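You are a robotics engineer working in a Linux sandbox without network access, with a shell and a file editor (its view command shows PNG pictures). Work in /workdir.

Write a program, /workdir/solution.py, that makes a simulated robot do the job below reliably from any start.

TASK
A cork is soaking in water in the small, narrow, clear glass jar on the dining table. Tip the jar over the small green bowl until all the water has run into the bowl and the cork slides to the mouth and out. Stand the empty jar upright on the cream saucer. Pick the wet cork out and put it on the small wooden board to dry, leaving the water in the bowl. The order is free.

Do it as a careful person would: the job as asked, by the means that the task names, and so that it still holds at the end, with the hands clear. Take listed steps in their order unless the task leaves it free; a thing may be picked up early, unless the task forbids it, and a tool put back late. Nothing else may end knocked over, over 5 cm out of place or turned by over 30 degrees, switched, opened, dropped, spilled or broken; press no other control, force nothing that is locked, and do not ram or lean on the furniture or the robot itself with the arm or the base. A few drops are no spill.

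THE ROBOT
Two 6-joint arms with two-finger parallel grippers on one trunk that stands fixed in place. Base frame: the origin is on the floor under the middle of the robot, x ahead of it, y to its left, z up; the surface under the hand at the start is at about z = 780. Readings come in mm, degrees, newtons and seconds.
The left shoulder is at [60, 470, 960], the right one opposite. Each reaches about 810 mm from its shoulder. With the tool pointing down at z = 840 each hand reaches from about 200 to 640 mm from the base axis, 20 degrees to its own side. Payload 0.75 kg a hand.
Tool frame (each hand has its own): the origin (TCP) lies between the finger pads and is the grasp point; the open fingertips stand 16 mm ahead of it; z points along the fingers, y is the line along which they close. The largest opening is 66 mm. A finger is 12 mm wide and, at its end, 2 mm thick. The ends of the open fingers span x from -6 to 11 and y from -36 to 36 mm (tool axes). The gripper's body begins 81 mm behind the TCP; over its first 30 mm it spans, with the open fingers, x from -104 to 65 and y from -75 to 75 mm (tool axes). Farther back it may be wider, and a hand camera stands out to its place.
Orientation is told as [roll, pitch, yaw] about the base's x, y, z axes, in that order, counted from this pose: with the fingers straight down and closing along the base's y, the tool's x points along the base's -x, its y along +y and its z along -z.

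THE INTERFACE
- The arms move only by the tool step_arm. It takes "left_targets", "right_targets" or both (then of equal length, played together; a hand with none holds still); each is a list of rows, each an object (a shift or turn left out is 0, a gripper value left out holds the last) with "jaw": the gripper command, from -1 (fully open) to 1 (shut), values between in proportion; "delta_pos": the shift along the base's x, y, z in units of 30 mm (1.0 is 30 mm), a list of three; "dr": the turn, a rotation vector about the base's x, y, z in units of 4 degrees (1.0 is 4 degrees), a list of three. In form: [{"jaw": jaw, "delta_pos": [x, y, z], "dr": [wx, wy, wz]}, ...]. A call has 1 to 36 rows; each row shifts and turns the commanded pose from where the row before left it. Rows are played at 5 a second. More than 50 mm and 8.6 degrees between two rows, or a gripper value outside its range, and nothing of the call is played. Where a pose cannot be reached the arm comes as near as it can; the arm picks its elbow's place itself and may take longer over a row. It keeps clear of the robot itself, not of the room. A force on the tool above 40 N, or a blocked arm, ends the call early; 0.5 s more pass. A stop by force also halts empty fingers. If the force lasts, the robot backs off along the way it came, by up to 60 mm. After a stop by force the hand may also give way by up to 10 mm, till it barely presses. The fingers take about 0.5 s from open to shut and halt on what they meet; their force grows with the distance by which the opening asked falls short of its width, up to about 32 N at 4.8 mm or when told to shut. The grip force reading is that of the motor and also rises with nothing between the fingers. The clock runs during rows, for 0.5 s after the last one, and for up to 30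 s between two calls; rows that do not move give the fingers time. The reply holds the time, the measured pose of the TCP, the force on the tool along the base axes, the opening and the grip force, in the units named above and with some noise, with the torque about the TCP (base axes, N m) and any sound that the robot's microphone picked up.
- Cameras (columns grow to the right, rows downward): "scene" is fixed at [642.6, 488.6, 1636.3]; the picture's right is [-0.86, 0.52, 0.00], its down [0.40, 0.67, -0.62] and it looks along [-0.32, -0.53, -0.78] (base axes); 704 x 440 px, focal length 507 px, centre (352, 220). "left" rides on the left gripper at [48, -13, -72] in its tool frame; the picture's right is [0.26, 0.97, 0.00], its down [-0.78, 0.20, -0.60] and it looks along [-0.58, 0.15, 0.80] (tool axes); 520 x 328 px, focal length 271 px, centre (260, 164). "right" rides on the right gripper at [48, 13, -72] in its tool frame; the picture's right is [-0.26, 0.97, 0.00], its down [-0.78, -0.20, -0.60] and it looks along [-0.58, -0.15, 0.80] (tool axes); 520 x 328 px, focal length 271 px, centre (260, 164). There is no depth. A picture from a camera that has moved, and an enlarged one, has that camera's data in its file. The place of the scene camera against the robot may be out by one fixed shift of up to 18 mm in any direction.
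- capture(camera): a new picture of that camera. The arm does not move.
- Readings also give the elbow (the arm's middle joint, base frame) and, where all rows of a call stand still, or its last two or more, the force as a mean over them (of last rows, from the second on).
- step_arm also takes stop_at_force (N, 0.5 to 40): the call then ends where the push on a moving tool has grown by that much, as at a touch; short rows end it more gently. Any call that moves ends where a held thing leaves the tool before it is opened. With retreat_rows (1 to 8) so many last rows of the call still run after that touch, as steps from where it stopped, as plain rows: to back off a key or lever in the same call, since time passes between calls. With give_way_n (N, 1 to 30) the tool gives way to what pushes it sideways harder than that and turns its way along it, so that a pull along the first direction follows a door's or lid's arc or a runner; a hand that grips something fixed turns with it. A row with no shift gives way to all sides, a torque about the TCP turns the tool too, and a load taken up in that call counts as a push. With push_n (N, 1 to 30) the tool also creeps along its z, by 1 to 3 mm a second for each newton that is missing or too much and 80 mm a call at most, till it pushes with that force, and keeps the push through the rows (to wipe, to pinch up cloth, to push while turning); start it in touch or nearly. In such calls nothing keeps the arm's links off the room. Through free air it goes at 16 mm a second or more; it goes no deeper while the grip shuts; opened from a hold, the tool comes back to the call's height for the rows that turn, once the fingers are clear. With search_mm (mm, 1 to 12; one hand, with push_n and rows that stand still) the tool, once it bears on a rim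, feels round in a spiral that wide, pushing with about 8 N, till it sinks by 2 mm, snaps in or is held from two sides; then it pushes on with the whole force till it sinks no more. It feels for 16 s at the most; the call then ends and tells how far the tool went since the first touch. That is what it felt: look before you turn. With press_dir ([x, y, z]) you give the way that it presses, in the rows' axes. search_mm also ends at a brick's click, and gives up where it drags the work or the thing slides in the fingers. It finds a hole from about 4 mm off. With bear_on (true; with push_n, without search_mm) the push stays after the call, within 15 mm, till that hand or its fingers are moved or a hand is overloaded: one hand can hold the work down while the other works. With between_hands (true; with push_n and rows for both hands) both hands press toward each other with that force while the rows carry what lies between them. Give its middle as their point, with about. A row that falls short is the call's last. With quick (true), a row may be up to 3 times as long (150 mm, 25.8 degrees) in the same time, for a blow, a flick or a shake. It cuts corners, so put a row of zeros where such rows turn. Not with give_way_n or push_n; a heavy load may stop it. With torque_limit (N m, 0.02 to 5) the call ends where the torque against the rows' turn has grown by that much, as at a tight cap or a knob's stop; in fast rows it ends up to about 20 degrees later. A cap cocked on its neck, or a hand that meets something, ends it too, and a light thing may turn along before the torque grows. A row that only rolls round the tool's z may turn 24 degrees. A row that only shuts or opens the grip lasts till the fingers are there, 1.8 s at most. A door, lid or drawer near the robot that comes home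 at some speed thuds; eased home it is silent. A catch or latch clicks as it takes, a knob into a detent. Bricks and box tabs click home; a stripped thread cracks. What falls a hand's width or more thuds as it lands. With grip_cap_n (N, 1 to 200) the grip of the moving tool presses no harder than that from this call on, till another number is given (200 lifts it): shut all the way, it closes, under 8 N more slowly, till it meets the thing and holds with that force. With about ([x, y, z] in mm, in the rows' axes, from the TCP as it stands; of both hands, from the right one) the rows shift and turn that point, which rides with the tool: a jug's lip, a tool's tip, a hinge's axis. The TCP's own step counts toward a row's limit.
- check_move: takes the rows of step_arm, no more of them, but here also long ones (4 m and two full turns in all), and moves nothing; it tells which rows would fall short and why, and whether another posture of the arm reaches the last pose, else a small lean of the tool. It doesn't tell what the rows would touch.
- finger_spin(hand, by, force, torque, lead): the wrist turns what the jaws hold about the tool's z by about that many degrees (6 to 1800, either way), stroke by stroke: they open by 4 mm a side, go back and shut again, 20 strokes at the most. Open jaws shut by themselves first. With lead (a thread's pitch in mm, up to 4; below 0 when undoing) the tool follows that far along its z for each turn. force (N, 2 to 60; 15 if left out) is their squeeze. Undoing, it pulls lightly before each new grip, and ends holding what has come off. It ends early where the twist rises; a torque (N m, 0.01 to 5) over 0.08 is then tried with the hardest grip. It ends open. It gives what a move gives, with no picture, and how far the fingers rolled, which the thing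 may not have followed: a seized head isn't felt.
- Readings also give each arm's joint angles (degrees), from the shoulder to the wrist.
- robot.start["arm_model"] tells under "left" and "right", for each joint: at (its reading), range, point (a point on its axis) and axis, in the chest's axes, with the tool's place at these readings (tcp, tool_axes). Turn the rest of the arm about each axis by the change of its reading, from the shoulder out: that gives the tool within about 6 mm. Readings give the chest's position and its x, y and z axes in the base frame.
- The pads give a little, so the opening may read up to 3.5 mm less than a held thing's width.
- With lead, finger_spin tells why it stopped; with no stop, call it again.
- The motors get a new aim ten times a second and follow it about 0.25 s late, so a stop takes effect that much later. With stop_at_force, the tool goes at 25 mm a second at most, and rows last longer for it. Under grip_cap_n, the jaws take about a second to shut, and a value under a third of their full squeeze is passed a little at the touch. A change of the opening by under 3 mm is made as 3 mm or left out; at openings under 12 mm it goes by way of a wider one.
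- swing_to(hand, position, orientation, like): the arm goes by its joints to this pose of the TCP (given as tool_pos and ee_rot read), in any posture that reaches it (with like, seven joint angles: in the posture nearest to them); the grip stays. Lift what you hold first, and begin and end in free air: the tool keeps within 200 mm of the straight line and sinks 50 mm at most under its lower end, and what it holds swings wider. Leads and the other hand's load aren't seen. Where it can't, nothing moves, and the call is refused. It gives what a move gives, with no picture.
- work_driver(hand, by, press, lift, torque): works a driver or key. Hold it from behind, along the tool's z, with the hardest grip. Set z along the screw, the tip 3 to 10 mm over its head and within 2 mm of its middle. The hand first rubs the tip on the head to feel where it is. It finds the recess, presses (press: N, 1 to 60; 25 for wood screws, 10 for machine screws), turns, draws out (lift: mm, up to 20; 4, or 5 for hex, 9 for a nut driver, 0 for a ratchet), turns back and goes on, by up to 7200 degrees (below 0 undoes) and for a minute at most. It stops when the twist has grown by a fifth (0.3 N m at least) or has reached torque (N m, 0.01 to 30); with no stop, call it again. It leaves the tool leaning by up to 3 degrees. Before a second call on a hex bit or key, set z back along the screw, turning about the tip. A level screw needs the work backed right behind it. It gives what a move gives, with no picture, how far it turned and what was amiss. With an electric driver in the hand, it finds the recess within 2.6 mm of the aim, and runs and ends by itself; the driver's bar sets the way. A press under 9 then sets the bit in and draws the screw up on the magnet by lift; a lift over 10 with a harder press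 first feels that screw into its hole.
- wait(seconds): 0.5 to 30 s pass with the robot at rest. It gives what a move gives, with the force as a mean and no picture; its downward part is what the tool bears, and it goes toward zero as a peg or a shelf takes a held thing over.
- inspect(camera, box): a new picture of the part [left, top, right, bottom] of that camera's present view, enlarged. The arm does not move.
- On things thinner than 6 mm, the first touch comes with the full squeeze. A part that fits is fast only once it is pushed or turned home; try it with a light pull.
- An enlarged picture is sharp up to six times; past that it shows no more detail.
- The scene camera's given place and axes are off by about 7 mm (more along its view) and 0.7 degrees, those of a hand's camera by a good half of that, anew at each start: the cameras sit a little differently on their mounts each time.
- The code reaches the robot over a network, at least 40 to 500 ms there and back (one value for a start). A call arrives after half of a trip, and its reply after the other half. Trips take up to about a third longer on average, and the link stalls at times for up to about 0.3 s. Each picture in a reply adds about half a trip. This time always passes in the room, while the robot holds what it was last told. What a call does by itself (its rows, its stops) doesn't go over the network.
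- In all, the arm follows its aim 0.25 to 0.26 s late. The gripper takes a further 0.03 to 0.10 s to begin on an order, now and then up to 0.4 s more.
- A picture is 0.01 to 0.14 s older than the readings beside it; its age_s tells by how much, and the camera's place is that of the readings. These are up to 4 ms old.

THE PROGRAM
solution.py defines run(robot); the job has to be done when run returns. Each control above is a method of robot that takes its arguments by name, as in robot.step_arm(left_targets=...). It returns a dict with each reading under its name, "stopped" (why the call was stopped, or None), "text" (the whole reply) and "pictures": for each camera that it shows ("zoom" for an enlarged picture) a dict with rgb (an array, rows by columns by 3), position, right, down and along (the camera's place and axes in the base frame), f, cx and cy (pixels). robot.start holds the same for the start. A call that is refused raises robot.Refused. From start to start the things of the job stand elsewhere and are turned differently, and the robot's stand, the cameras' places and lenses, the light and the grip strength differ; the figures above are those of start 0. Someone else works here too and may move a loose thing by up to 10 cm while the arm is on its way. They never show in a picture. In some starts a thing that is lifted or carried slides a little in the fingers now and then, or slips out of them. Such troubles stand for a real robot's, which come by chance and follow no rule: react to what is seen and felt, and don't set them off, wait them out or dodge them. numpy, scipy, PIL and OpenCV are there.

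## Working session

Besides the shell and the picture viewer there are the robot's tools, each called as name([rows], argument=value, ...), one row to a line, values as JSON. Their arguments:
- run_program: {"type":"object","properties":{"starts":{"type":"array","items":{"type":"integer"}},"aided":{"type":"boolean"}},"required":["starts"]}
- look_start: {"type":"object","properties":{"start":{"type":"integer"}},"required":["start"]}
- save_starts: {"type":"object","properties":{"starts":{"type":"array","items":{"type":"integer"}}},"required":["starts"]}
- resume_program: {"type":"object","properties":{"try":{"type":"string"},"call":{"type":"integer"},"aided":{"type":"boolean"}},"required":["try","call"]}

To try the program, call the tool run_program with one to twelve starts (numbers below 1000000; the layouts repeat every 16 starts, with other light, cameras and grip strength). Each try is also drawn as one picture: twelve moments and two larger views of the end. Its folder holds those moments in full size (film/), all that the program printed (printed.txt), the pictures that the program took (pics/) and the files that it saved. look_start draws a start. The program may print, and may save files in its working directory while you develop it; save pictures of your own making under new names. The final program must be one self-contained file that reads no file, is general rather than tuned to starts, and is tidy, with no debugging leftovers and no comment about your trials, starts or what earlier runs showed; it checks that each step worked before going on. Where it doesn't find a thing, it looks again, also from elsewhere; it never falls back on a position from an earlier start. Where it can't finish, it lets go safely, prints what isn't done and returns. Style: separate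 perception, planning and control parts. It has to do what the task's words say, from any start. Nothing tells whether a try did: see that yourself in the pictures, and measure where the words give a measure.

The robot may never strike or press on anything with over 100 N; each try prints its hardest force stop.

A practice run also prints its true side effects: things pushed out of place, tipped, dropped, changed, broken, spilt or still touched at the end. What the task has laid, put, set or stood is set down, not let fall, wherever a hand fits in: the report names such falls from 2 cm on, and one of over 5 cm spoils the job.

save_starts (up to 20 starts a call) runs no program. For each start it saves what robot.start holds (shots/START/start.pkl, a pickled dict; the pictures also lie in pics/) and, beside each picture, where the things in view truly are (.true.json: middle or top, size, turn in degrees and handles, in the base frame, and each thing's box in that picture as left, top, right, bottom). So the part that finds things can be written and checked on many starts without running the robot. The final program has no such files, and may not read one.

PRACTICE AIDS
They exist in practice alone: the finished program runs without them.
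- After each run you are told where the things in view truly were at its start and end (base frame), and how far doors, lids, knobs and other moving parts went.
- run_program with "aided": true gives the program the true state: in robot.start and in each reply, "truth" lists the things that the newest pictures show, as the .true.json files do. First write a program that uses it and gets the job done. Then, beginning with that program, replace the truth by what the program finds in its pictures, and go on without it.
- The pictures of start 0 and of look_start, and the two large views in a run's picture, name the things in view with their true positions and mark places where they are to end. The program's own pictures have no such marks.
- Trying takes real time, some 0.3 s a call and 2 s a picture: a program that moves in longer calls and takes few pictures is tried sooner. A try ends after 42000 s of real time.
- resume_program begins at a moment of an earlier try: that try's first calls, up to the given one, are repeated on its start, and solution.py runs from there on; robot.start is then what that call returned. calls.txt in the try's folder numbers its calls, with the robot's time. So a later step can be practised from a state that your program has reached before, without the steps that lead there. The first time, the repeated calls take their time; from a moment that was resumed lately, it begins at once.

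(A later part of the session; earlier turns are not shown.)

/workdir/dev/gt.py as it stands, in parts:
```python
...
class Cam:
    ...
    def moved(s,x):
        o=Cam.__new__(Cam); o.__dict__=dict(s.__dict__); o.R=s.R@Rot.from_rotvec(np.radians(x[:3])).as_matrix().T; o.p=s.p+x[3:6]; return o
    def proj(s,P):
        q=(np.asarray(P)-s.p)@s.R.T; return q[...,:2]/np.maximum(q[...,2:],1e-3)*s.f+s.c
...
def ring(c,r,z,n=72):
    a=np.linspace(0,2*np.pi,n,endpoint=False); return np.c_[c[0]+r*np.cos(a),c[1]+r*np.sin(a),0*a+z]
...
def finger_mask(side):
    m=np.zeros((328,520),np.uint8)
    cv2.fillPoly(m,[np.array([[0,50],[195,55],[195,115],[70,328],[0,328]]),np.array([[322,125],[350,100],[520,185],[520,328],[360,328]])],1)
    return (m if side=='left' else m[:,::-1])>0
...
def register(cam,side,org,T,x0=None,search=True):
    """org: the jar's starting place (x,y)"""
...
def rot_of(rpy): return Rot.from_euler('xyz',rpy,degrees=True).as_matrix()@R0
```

View /workdir/dev/m0.png

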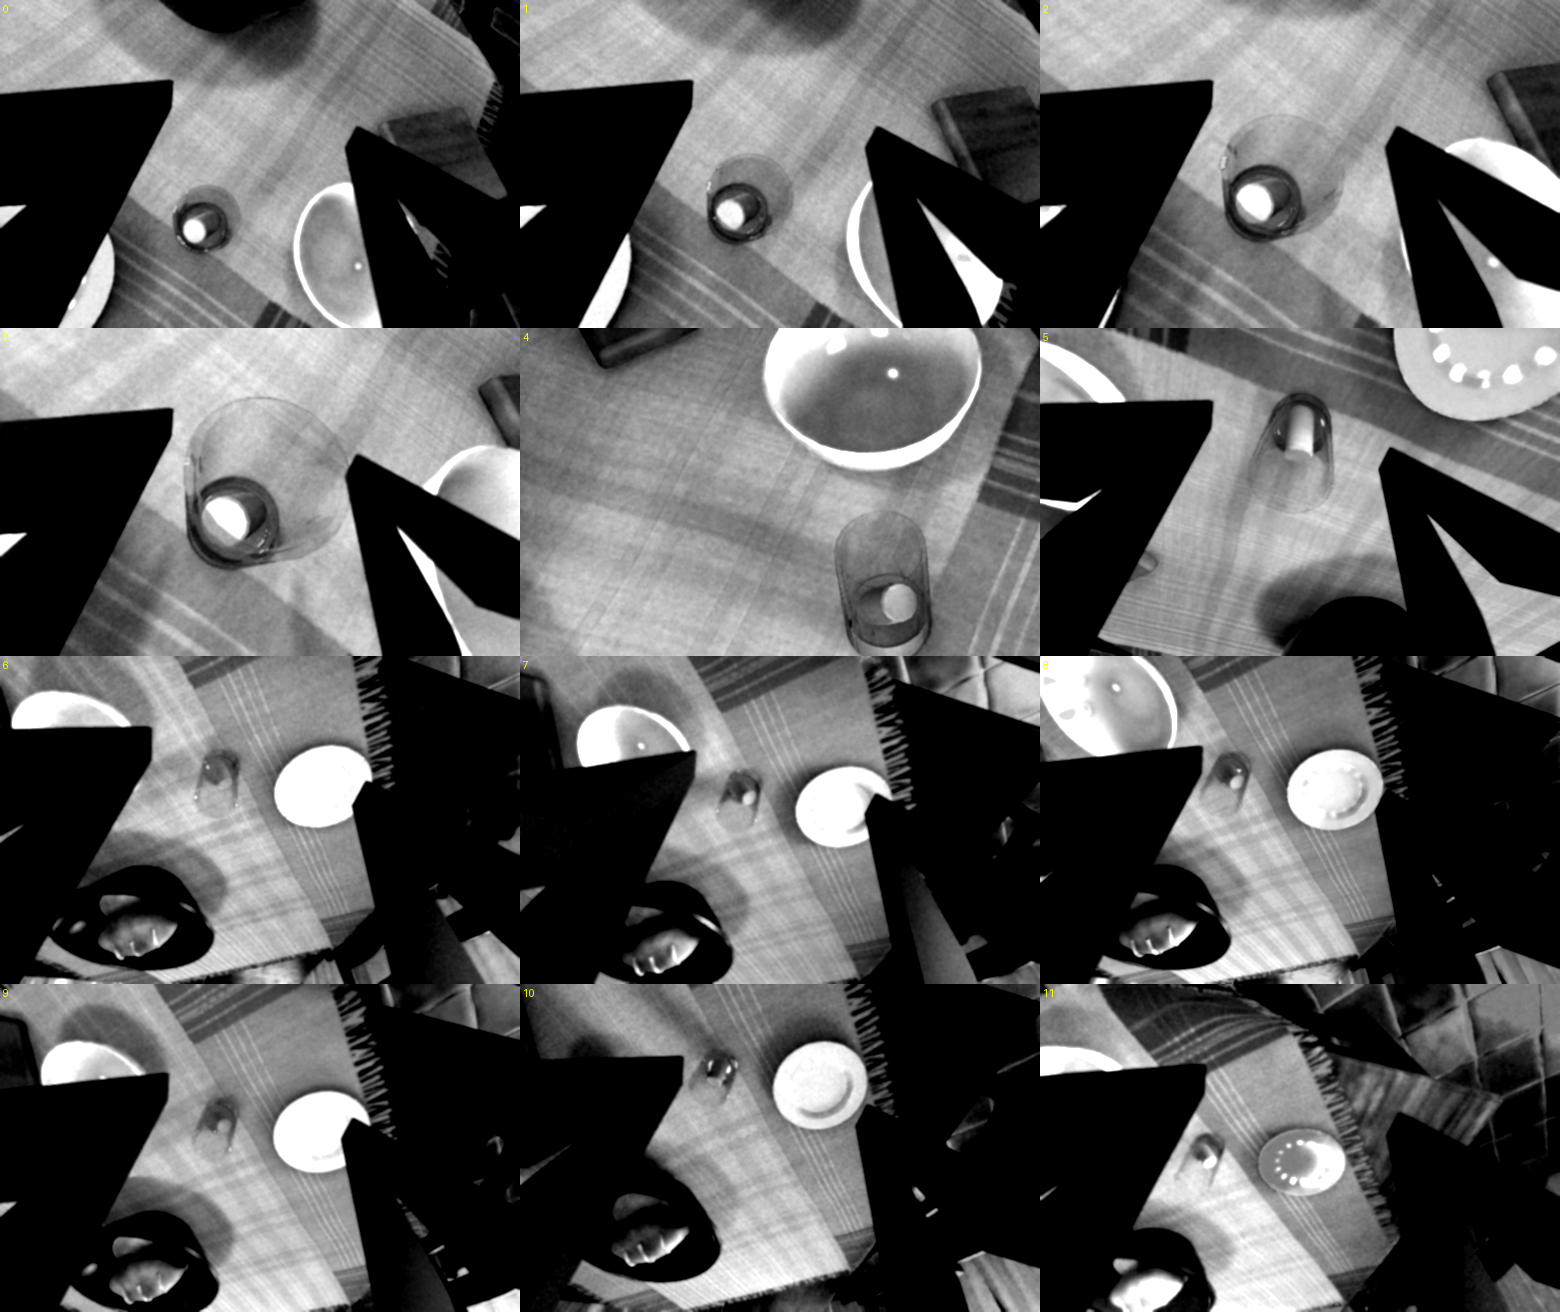

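```bash
cd /workdir; python3 - <<'E'
import cv2,numpy as np
a=cv2.imread('runs/003_start0/pics/009_left.png'); b=cv2.imread('runs/003_start0/pics/068_right.png')
out=[]
for im,xs in ((a,(130,320)),(b,(130,320))):
    row=[]
    for x in xs:
        c=cv2.resize((255*(im[65:175,x:x+80]/255.)**.5).astype(np.uint8),None,fx=5,fy=5,interpolation=cv2.INTER_NEAREST)
        for k in range(0,80,10): cv2.putText(c,str(x+k),(k*5,10),0,.35,(0,255,255)); cv2.line(c,(k*5,12),(k*5,18),(0,255,255))
        for k in range(5,110,10): cv2.putText(c,str(65+k),(8,k*5+4),0,.35,(0,255,255)); cv2.line(c,(0,k*5),(6,k*5),(0,255,255))
        row.append(c)
    out+=row
top=np.hstack(out); g=lambda i:(255*(i/255.)**.5).astype(np.uint8)
bot=np.zeros((328,1600,3),np.uint8); bot[:,:1560]=np.hstack([g(a),g(b),g(cv2.imread('runs/003_start0/pics/020_left.png'))])
cv2.imwrite('dev/m0.png',np.vstack([top,bot]))
E
python3 - <<'E'
import sys; sys.path.insert(0,'/workdir/dev')
from gt import *
np.set_printoptions(suppress=True,precision=2,linewidth=200)
for s in range(0,16,2):
    r=pickle.load(open(f'/workdir/shots/{s}/start.pkl','rb'))
    for side in ('left','right'):
        c=Cam(r['pictures'][side]); Rt=rot_of(r[side+'_ee_rot']); print(s,side,Rt.T@(c.p-r[side+'_tool_pos']),(c.R@Rt).ravel())
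E
```

```text
0 left [ 49.58 -12.27 -72.65] [ 0.26  0.97 -0.   -0.78  0.2  -0.6  -0.58  0.15  0.8 ]
0 right [ 47.45  12.95 -71.77] [-0.26  0.97  0.   -0.78 -0.21 -0.6  -0.58 -0.15  0.8 ]
2 left [ 47.38 -12.92 -72.81] [ 0.26  0.97 -0.   -0.78  0.2  -0.6  -0.58  0.15  0.8 ]
2 right [ 48.58  12.47 -71.96] [-0.26  0.97 -0.   -0.77 -0.21 -0.6  -0.58 -0.15  0.8 ]
4 left [ 47.49 -13.52 -73.12] [ 0.25  0.97 -0.   -0.78  0.2  -0.6  -0.58  0.15  0.8 ]
4 right [ 48.5   12.65 -72.1 ] [-0.26  0.97 -0.   -0.78 -0.21 -0.6  -0.58 -0.15  0.8 ]
6 left [ 48.86 -12.02 -72.78] [ 0.26  0.97  0.   -0.78  0.21 -0.6  -0.58  0.15  0.8 ]
6 right [ 47.65  12.73 -72.09] [-0.26  0.97  0.   -0.78 -0.21 -0.6  -0.58 -0.15  0.8 ]
8 left [ 47.26 -12.05 -72.96] [ 0.25  0.97 -0.   -0.78  0.2  -0.6  -0.58  0.15  0.8 ]
8 right [ 48.18  12.05 -72.08] [-0.26  0.97 -0.   -0.78 -0.21 -0.59 -0.58 -0.15  0.8 ]
10 left [ 48.28 -13.72 -72.91] [ 0.26  0.97  0.   -0.78  0.21 -0.6  -0.58  0.15  0.8 ]
10 right [ 48.58  13.09 -72.25] [-0.25  0.97  0.   -0.78 -0.2  -0.6  -0.58 -0.15  0.8 ]
12 left [ 47.28 -13.06 -72.87] [ 0.26  0.97 -0.   -0.78  0.21 -0.6  -0.58  0.15  0.8 ]
12 right [ 48.88  12.35 -71.98] [-0.26  0.97  0.   -0.78 -0.21 -0.6  -0.58 -0.15  0.8 ]
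14 left [ 48.96 -13.45 -72.76] [ 0.26  0.97 -0.   -0.78  0.21 -0.59 -0.57  0.15  0.8 ]
14 right [ 47.27  13.08 -70.67] [-0.26  0.97  0.   -0.78 -0.2  -0.59 -0.57 -0.15  0.8 ]
```

View /workdir/dev/m0.png

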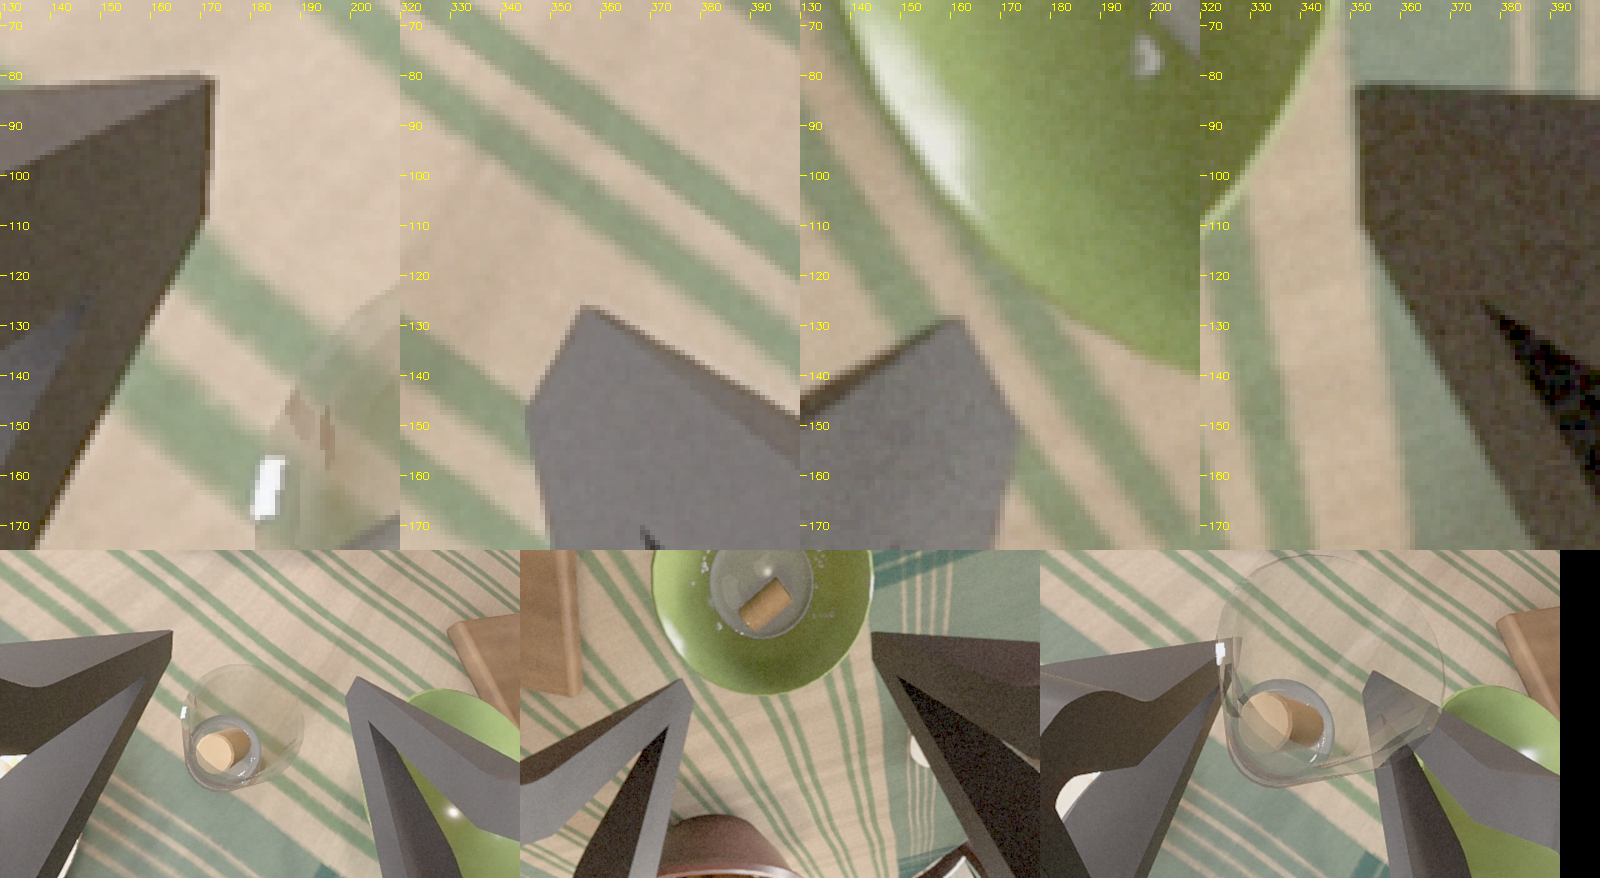

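```bash
cd /workdir; cat > dev/fing.py <<'E'
import sys; sys.path.insert(0,'dev')
from gt import *
np.set_printoptions(suppress=True,precision=2,linewidth=200)
W={'A':np.array([[60,88],[172,79.5],[171,108],[105,232]],float),'B':np.array([[450,175],[357,126],[345,148],[358,260]],float)}
def samples(w):
    P=[];N=[];S=[]
    for k in range(3):
        a,b=w[k],w[k+1]; L=np.linalg.norm(b-a); t=np.arange(4,L-3,2)/L; n=np.array([(b-a)[1],-(b-a)[0]])/L
        if n@(a-w.mean(0))<0: n=-n
        P.append(a+t[:,None]*(b-a)); N.append(np.tile(n,(len(t),1))); S+=[k]*len(t)
    return np.vstack(P),np.vstack(N),np.array(S)
obs=[]
for s in range(16):
    r=pickle.load(open(f'shots/{s}/start.pkl','rb'))
    for side in ('left','right'):
        c=Cam(r['pictures'][side]); Rt=rot_of(r[side+'_ee_rot']); g=np.log(cv2.GaussianBlur(c.rgb.astype(np.float32),(0,0),.7)+10)
        lin=cv2.GaussianBlur(c.rgb.astype(np.float32),(0,0),.7).mean(2).astype(float); g=g.mean(2).astype(float)
        pts=[]
        for nm,w in W.items():
            w=w.copy()
            if side=='right': w[:,0]=519-w[:,0]
            P,N,S=samples(w); best=(-9,0)
            D=np.array([[dx,dy] for dx in range(-30,31,2) for dy in range(-30,31,2)]); Q=P[None]+D[:,None]
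            at=lambda I,u: mc(I,[u[...,1],u[...,0]],order=1,mode='nearest')
            sc=np.clip(at(g,Q+2.5*N)-at(g,Q-2.5*N),-.2,.5); sc=sum(sc[:,S==k].mean(1) for k in range(3)); P=P+D[sc.argmax()]
            t=np.arange(-5,5.1,.25); pr=at(lin,P[:,None]+t[None,:,None]*N[:,None]); gr=np.gradient(cv2.GaussianBlur(pr,(9,1),2),axis=1); E=P+t[gr.argmax(1)][:,None]*N
            sg=(-1 if nm=='A' else 1)*(1 if side=='left' else -1)
            ok=gr.max(1)>1.5; pts.append((sg,E[ok],S[ok]))
        c.p=Rt.T@(c.p-r[side+'_tool_pos']); c.R=c.R@Rt; obs.append((s,side,c,pts))
def res1(c,pts,m):
    V=np.array([m[:3]+[m[6]*50,m[7]*50,-50],m[:3],m[3:6],m[3:6]+[m[8]*50,m[9]*50,-50]]); r=[]
    for sg,E,S in pts:
        u=c.proj(V*[1,sg,1]); d=u[1:]-u[:-1]; n=np.c_[d[:,1],-d[:,0]]/np.linalg.norm(d,axis=1)[:,None]; r.append(((E-u[S])*n[S]).sum(1))
    return np.concatenate(r)
def res(x):
    m=x[:10]; X=x[10:].reshape(-1,6); r=[[(m[4]-33)/.2]]
    for (s,side,c,pts),y in zip(obs,X): r+=[np.tanh(res1(c.moved(y),pts,m)/1.5)*1.5*.5,y[:3]/.3,y[3:]/2.]
    return np.concatenate(r)
x=np.r_[8,33,16,-3,33,16,.3,.3,-.2,0,np.zeros(6*len(obs))]
for k,(s,side,c,pts) in enumerate(obs): x[10+6*k+3:16+6*k]=least_squares(lambda y:res1(c.moved(np.r_[0,0,0,y]),pts,x[:10]),np.zeros(3),loss='soft_l1').x
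o=least_squares(res,x,max_nfev=25); m=o.x[:10]; X=o.x[10:].reshape(-1,6); print(m); print(X.mean(0),X.std(0))
for (s,side,c,pts),y in zip(obs,X):
    y3=least_squares(lambda y:res1(c.moved(np.r_[0,0,0,y]),pts,m),y[3:],loss='soft_l1'); t=c.moved(y); t3=c.moved(np.r_[0,0,0,y3.x])
    print(s,side,y,'%.2f'%np.median(abs(res1(t,pts,m))),'tcp px',t.proj([0,0,0])-t3.proj([0,0,0]),y3.x)
E
time python3 dev/fing.py
cat > dev/col.py <<'E'
import sys; sys.path.insert(0,'dev')
from gt import *
np.set_printoptions(suppress=True,precision=2,linewidth=220)
for cam in ('scene','left','right'):
  for s in range(16):
    r=pickle.load(open(f'shots/{s}/start.pkl','rb')); TT=json.load(open(f'shots/{s}/pics/000_scene.true.json'))['things']; T={t['name']:np.array(t['centre']) for t in TT}
    c=Cam(r['pictures'][cam]); x,q=register(c,cam,T['glass jar'],TT,search=cam!='scene'); c=c.moved(x if q>.8 else x*0); h,w=c.rgb.shape[:2]
    fm=finger_mask(cam) if cam!='scene' else np.zeros((h,w),bool)
    def col(P,top=False):
        u=c.proj(P).round().astype(int); u=u[(u>=0).all(1)&(u[:,0]<w)&(u[:,1]<h)]; u=u[~fm[u[:,1],u[:,0]]]
        if len(u)<20: return ' '*17
        v=c.rgb[u[:,1],u[:,0]].astype(float)+4
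        if top: v=v[v[:,0]>np.median(v[:,0])]
        return '%3.0f %5.2f %5.2f  '%(np.median(v[:,1]),np.median(np.log(v[:,0]/v[:,1])),np.median(np.log(v[:,2]/v[:,1])))
    disc=lambda c,R,z:np.vstack([ring(c,r,z,30) for r in np.linspace(R/4,R,4)])
    j=T['glass jar']
    print(cam[0],'%2d'%s,'bowl',col(disc(T['bowl'],58,842)),'sauc',col(disc(T['saucer'],65,795)),'board',col(disc(T['wooden board'],65,801)),'beige',col(disc(j+[120,-30,0],35,781),True),'teal',col(disc(j+[-100,110,0],20,781)),'wood',col(disc(j+[-140,-380,0],25,781)))
E
python3 dev/col.py
```

```text
[11.28 32.81 11.91  1.39 32.59 11.21  0.2   0.42 -0.36  0.1 ]
[-0.07 -0.   -0.02  0.    0.5   0.  ] [0.13 0.11 0.21 3.51 1.71 5.63]
0 left [-0.02 -0.3   0.01 -1.08 -1.25 -2.84] 0.15 tcp px [-0.   -0.16] [-1.4  -1.25 -3.13]
0 right [-0.11  0.03  0.05 -0.34 -0.08 -0.14] 0.17 tcp px [-13.74  12.89] [  7.13  -3.42 -18.2 ]
1 left [-0.09 -0.01  0.03 -4.99  2.85  8.22] 0.17 tcp px [ 0.12 -0.51] [-4.95  2.94  8.39]
1 right [-0.17  0.06  0.39 -3.34  0.06  4.84] 0.18 tcp px [-0.81  0.83] [-3.1  -0.3   4.46]
2 left [-0.1  -0.01  0.03 -2.1   1.84  2.31] 0.14 tcp px [ 0.24 -0.22] [-1.98  1.98  2.24]
2 right [-0.11  0.    0.08 -5.3  -0.11  3.59] 0.15 tcp px [-0.25  0.29] [-5.24 -0.11  3.42]
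3 left [ 0.05  0.04 -0.17 -0.07 -0.04 -2.5 ] 0.14 tcp px [0.21 0.46] [ 0.03  0.11 -2.72]
3 right [-0.2   0.02  0.44  3.49  2.67 -5.15] 0.14 tcp px [-0.76  1.09] [ 3.73  2.3  -5.81]
4 left [-0.11  0.05  0.08  4.79 -1.65 -1.7 ] 0.16 tcp px [-0.14 -0.  ] [ 4.87 -1.64 -1.75]
4 right [ 0.06 -0.13  0.04  0.86 -1.56 -0.34] 0.33 tcp px [ 16.09 -15.02] [-5.77  1.46 14.48]
5 left [-0.21  0.19  0.17  4.34  2.27 -1.48] 0.17 tcp px [-0.29  0.06] [ 4.58  2.3  -1.45]
5 right [ 0.12 -0.06  0.01  2.52 -2.1  -5.04] 0.15 tcp px [0.05 0.04] [ 2.49 -2.24 -5.2 ]
6 left [-0.02  0.09  0.09  1.74 -0.51 -1.63] 0.14 tcp px [-0.01  0.06] [ 1.88 -0.58 -1.65]
6 right [ 0.1   0.08  0.17  7.04  1.27 -6.28] 0.15 tcp px [-0.33  0.54] [ 7.36  0.89 -6.74]
7 left [-0.1  -0.06 -0.04  0.39  1.58 -5.24] 0.16 tcp px [-0.07  0.26] [ 0.4   1.71 -5.62]
7 right [-0.27 -0.04 -0.3  -5.83  2.28  9.56] 0.30 tcp px [-0.1 -1.6] [-5.81  2.78 10.2 ]
8 left [-0.12  0.14 -0.    3.82 -1.85 -5.01] 0.17 tcp px [-0.03  0.16] [ 4.06 -1.71 -5.08]
8 right [ 0.12 -0.06 -0.03  0.14 -0.98  0.48] 0.11 tcp px [-10.06   9.25] [  5.55  -3.78 -12.29]
9 left [ 0.07 -0.26 -0.44 -1.1   3.47 -4.4 ] 0.13 tcp px [0.45 0.78] [-1.31  3.9  -5.13]
9 right [-0.11  0.03 -0.32 -2.57  0.34 13.01] 0.32 tcp px [ 0.48 -0.69] [-2.66  0.82 13.39]
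10 left [-0.06 -0.11 -0.16  4.86  0.17 -7.03] 0.15 tcp px [0.24 0.35] [ 4.89  0.45 -7.55]
10 right [-0.43  0.16 -0.17 -3.31  4.31  6.07] 0.24 tcp px [-0.16 -0.8 ] [-3.18  4.87  6.75]
11 left [-0.09  0.02 -0.11 -0.89  2.25  0.5 ] 0.18 tcp px [0.4  0.14] [-0.67  2.54  0.21]
11 right [-0.15 -0.1  -0.18 -5.12  1.2   5.72] 0.17 tcp px [ 0.24 -0.41] [-5.29  1.58  5.9 ]
12 left [ 0.02  0.04 -0.19 -3.06  1.48  0.75] 0.19 tcp px [1.01 0.31] [-2.67  1.85  0.26]
12 right [-0.23  0.17 -0.03 -1.38 -0.17  7.05] 0.21 tcp px [-0.28 -0.62] [-1.18  0.04  7.56]
13 left [ 0.05 -0.08 -0.18 -2.35  0.86 -7.55] 0.27 tcp px [2.9 0.5] [-0.99  1.65 -9.9 ]
13 right [-0.19  0.1  -0.    0.65 -2.32  7.08] 0.25 tcp px [-0.03  0.47] [ 0.75 -2.12  7.  ]
14 left [ 0.09 -0.02 -0.29  0.8   1.95 -1.3 ] 0.14 tcp px [0.39 0.46] [ 0.83  2.22 -1.53]
14 right [ -0.08   0.03   0.49   8.28  -0.51 -13.39] 0.18 tcp px [-0.9   1.19] [  8.72  -1.17 -14.46]
15 left [ 0.12 -0.07 -0.16 -2.05  0.1   1.28] 0.21 tcp px [1.16 0.77] [-1.7   0.37  0.33]
15 right [-0.01  0.01  0.06  1.14 -1.87  0.57] 0.18 tcp px [-13.69  12.98] [  9.11  -5.81 -17.8 ]
s  0 bowl 104 -0.10 -0.85   sauc 257  0.00 -0.10   board  86  0.42 -0.49   beige 196  0.18 -0.23   teal 118 -0.09 -0.24   wood  58  0.56 -0.57  
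s  1 bowl  74 -0.11 -0.76   sauc 179  0.08 -0.15   board  71  0.32 -0.32   beige 130  0.14 -0.25   teal  82 -0.16 -0.22   wood  39  0.58 -0.65  
s  2 bowl  93 -0.05 -0.92   sauc 213  0.14 -0.19   board  84  0.42 -0.49   beige 156  0.22 -0.32   teal 101 -0.08 -0.28   wood  60  0.56 -0.50  
s  3 bowl  83 -0.10 -0.88   sauc 209  0.10 -0.16   board  81  0.34 -0.37   beige 160  0.17 -0.27   teal  98 -0.14 -0.24   wood  46  0.58 -0.69  
s  4 bowl  69 -0.11 -1.01   sauc 246  0.00 -0.12   board  83  0.29 -0.32   beige 178  0.12 -0.23   teal 124 -0.19 -0.22   wood  51  0.52 -0.61  
s  5 bowl  84 -0.13 -0.91   sauc 230  0.06 -0.14   board  68  0.38 -0.50   beige 162  0.14 -0.25   teal 103 -0.16 -0.24   wood  44  0.57 -0.74  
s  6 bowl  90 -0.16 -0.89   sauc 221  0.05 -0.15   board  81  0.34 -0.41   beige 164  0.14 -0.27   teal  98 -0.14 -0.27   wood  73  0.11 -0.16  
s  7 bowl  67 -0.10 -0.93   sauc 180  0.11 -0.15   board  66  0.36 -0.37   beige 135  0.19 -0.26   teal  84 -0.13 -0.23   wood  38  0.59 -0.65  
s  8 bowl  88 -0.12 -0.87   sauc 232  0.08 -0.14   board  76  0.40 -0.49   beige 158  0.18 -0.27   teal 114 -0.13 -0.23   wood  48  0.60 -0.69  
s  9 bowl  95 -0.11 -0.90   sauc 259  0.00 -0.06   board  79  0.35 -0.47   beige  94  0.68 -0.38   teal 115 -0.18 -0.20   wood  55  0.54 -0.64  
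s 10 bowl  71 -0.12 -0.91   sauc 183  0.09 -0.14   board  64  0.38 -0.46   beige 141  0.16 -0.25   teal  78 -0.13 -0.25   wood  38  0.62 -0.73  
s 11 bowl 129 -0.12 -0.82   sauc 230  0.11 -0.18   board  74  0.43 -0.54   beige 174  0.19 -0.30   teal 104 -0.07 -0.28   wood  46  0.62 -0.69  
s 12 bowl  82 -0.15 -0.87   sauc 228  0.03 -0.10   board  68  0.36 -0.48   beige 175  0.11 -0.22   teal  92 -0.16 -0.23   wood  45  0.53 -0.66  
s 13 bowl  66 -0.14 -1.02   sauc 211  0.02 -0.09   board  70  0.32 -0.42   beige 154  0.11 -0.20   teal  98 -0.22 -0.17   wood  47  0.50 -0.60  
s 14 bowl  90 -0.07 -0.81   sauc 231  0.06 -0.10   board  82  0.34 -0.35   beige 175  0.14 -0.21   teal 107 -0.15 -0.20   wood  48  0.56 -0.57  
s 15 bowl  69  0.05 -0.52   sauc 204  0.02 -0.07   board  86  0.27 -0.16   beige 149  0.21 -0.21   teal 113 -0.13 -0.15   wood  66  0.36 -0.15  
l  0 bowl                   sauc 208  0.07 -0.09   board                   beige 152  0.16 -0.20   teal  94 -0.13 -0.19   wood                  
l  1 bowl                   sauc 184  0.07 -0.12   board                   beige 128  0.15 -0.25   teal  82 -0.16 -0.21   wood                  
l  2 bowl                   sauc 221  0.06 -0.13   board                   beige 158  0.13 -0.26   teal 100 -0.16 -0.21   wood                  
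l  3 bowl  77 -0.05 -0.95   sauc 231  0.10 -0.13   board                   beige                   teal 102 -0.11 -0.21   wood                  
l  4 bowl                   sauc 232  0.03 -0.12   board                   beige 162  0.16 -0.27   teal 110 -0.14 -0.25   wood                  
l  5 bowl  73 -0.11 -0.98   sauc 209  0.07 -0.15   board                   beige 158  0.14 -0.27   teal  90 -0.14 -0.25   wood                  
l  6 bowl                   sauc 233  0.07 -0.19   board                   beige 172  0.15 -0.30   teal 104 -0.13 -0.29   wood                  
l  7 bowl                   sauc 185  0.09 -0.11   board                   beige 128  0.15 -0.24   teal  85 -0.14 -0.20   wood                  
l  8 bowl                   sauc 217  0.08 -0.16   board                   beige 148  0.14 -0.29   teal 106 -0.15 -0.25   wood                  
l  9 bowl                   sauc 223  0.04 -0.11   board                   beige 164  0.11 -0.21   teal  88 -0.16 -0.23   wood                  
l 10 bowl  67 -0.14 -0.98   sauc 185  0.07 -0.15   board                   beige                   teal  78 -0.14 -0.25   wood                  
l 11 bowl                   sauc 226  0.08 -0.17   board                   beige 167  0.14 -0.28   teal 102 -0.12 -0.26   wood                  
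l 12 bowl                   sauc 211  0.05 -0.10   board                   beige 159  0.11 -0.22   teal  87 -0.14 -0.23   wood                  
l 13 bowl  60 -0.11 -0.92   sauc 177  0.04 -0.09   board                   beige 132  0.11 -0.20   teal  81 -0.20 -0.16   wood                  
l 14 bowl                   sauc 259  0.00  0.00   board                   beige 228  0.09 -0.19   teal 140 -0.14 -0.18   wood                  
l 15 bowl                   sauc 258  0.00 -0.03   board                   beige 184  0.19 -0.23   teal 140 -0.10 -0.19   wood                  
r  0 bowl  67 -0.08 -1.01   sauc                   board  70  0.44 -0.51   beige                   teal 105 -0.09 -0.26   wood                  
r  1 bowl  84 -0.10 -0.82   sauc                   board  72  0.40 -0.44   beige                   teal                   wood  43  0.60 -0.65  
r  2 bowl  83 -0.14 -0.87   sauc                   board  73  0.40 -0.50   beige                   teal  93 -0.10 -0.27   wood  47  0.59 -0.69  
r  3 bowl  80 -0.18 -0.88   sauc                   board  74  0.33 -0.41   beige                   teal 103 -0.19 -0.19   wood  49  0.52 -0.61  
r  4 bowl  82 -0.13 -0.94   sauc                   board  67  0.41 -0.52   beige                   teal                   wood  44  0.60 -0.76  
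r  5 bowl  81 -0.09 -1.03   sauc                   board  78  0.41 -0.52   beige                   teal                   wood  53  0.60 -0.71  
r  6 bowl  93 -0.14 -0.92   sauc                   board                   beige                   teal                   wood  48  0.57 -0.66  
r  7 bowl  80 -0.09 -0.89   sauc                   board                   beige 164  0.18 -0.25   teal 106 -0.13 -0.21   wood  50  0.57 -0.58  
r  8 bowl  64 -0.11 -1.06   sauc                   board  70  0.40 -0.51   beige                   teal 106 -0.13 -0.26   wood  45  0.61 -0.78  
r  9 bowl  80 -0.07 -1.01   sauc                   board  80  0.39 -0.48   beige                   teal                   wood  56  0.57 -0.67  
r 10 bowl  69 -0.12 -0.96   sauc                   board  64  0.41 -0.48   beige 147  0.18 -0.25   teal  85 -0.10 -0.26   wood  40  0.61 -0.69  
r 11 bowl  74 -0.08 -1.04   sauc                   board  78  0.41 -0.53   beige                   teal 103 -0.12 -0.27   wood  48  0.61 -0.80  
r 12 bowl  70 -0.14 -0.99   sauc                   board  82  0.31 -0.42   beige                   teal 112 -0.20 -0.19   wood  54  0.50 -0.62  
r 13 bowl  71 -0.13 -0.97   sauc                   board  78  0.34 -0.42   beige 174  0.13 -0.20   teal 113 -0.19 -0.17   wood  56  0.51 -0.59  
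r 14 bowl  90 -0.08 -0.93   sauc                   board  85  0.39 -0.42   beige                   teal 111 -0.12 -0.20   wood  55  0.58 -0.62  
r 15 bowl  86 -0.09 -0.82   sauc                   board  73  0.41 -0.44   beige                   teal 134 -0.17 -0.15   wood  54  0.58 -0.64  
real	0m18.863s
user	0m22.939s
sys	0m0.436s
```

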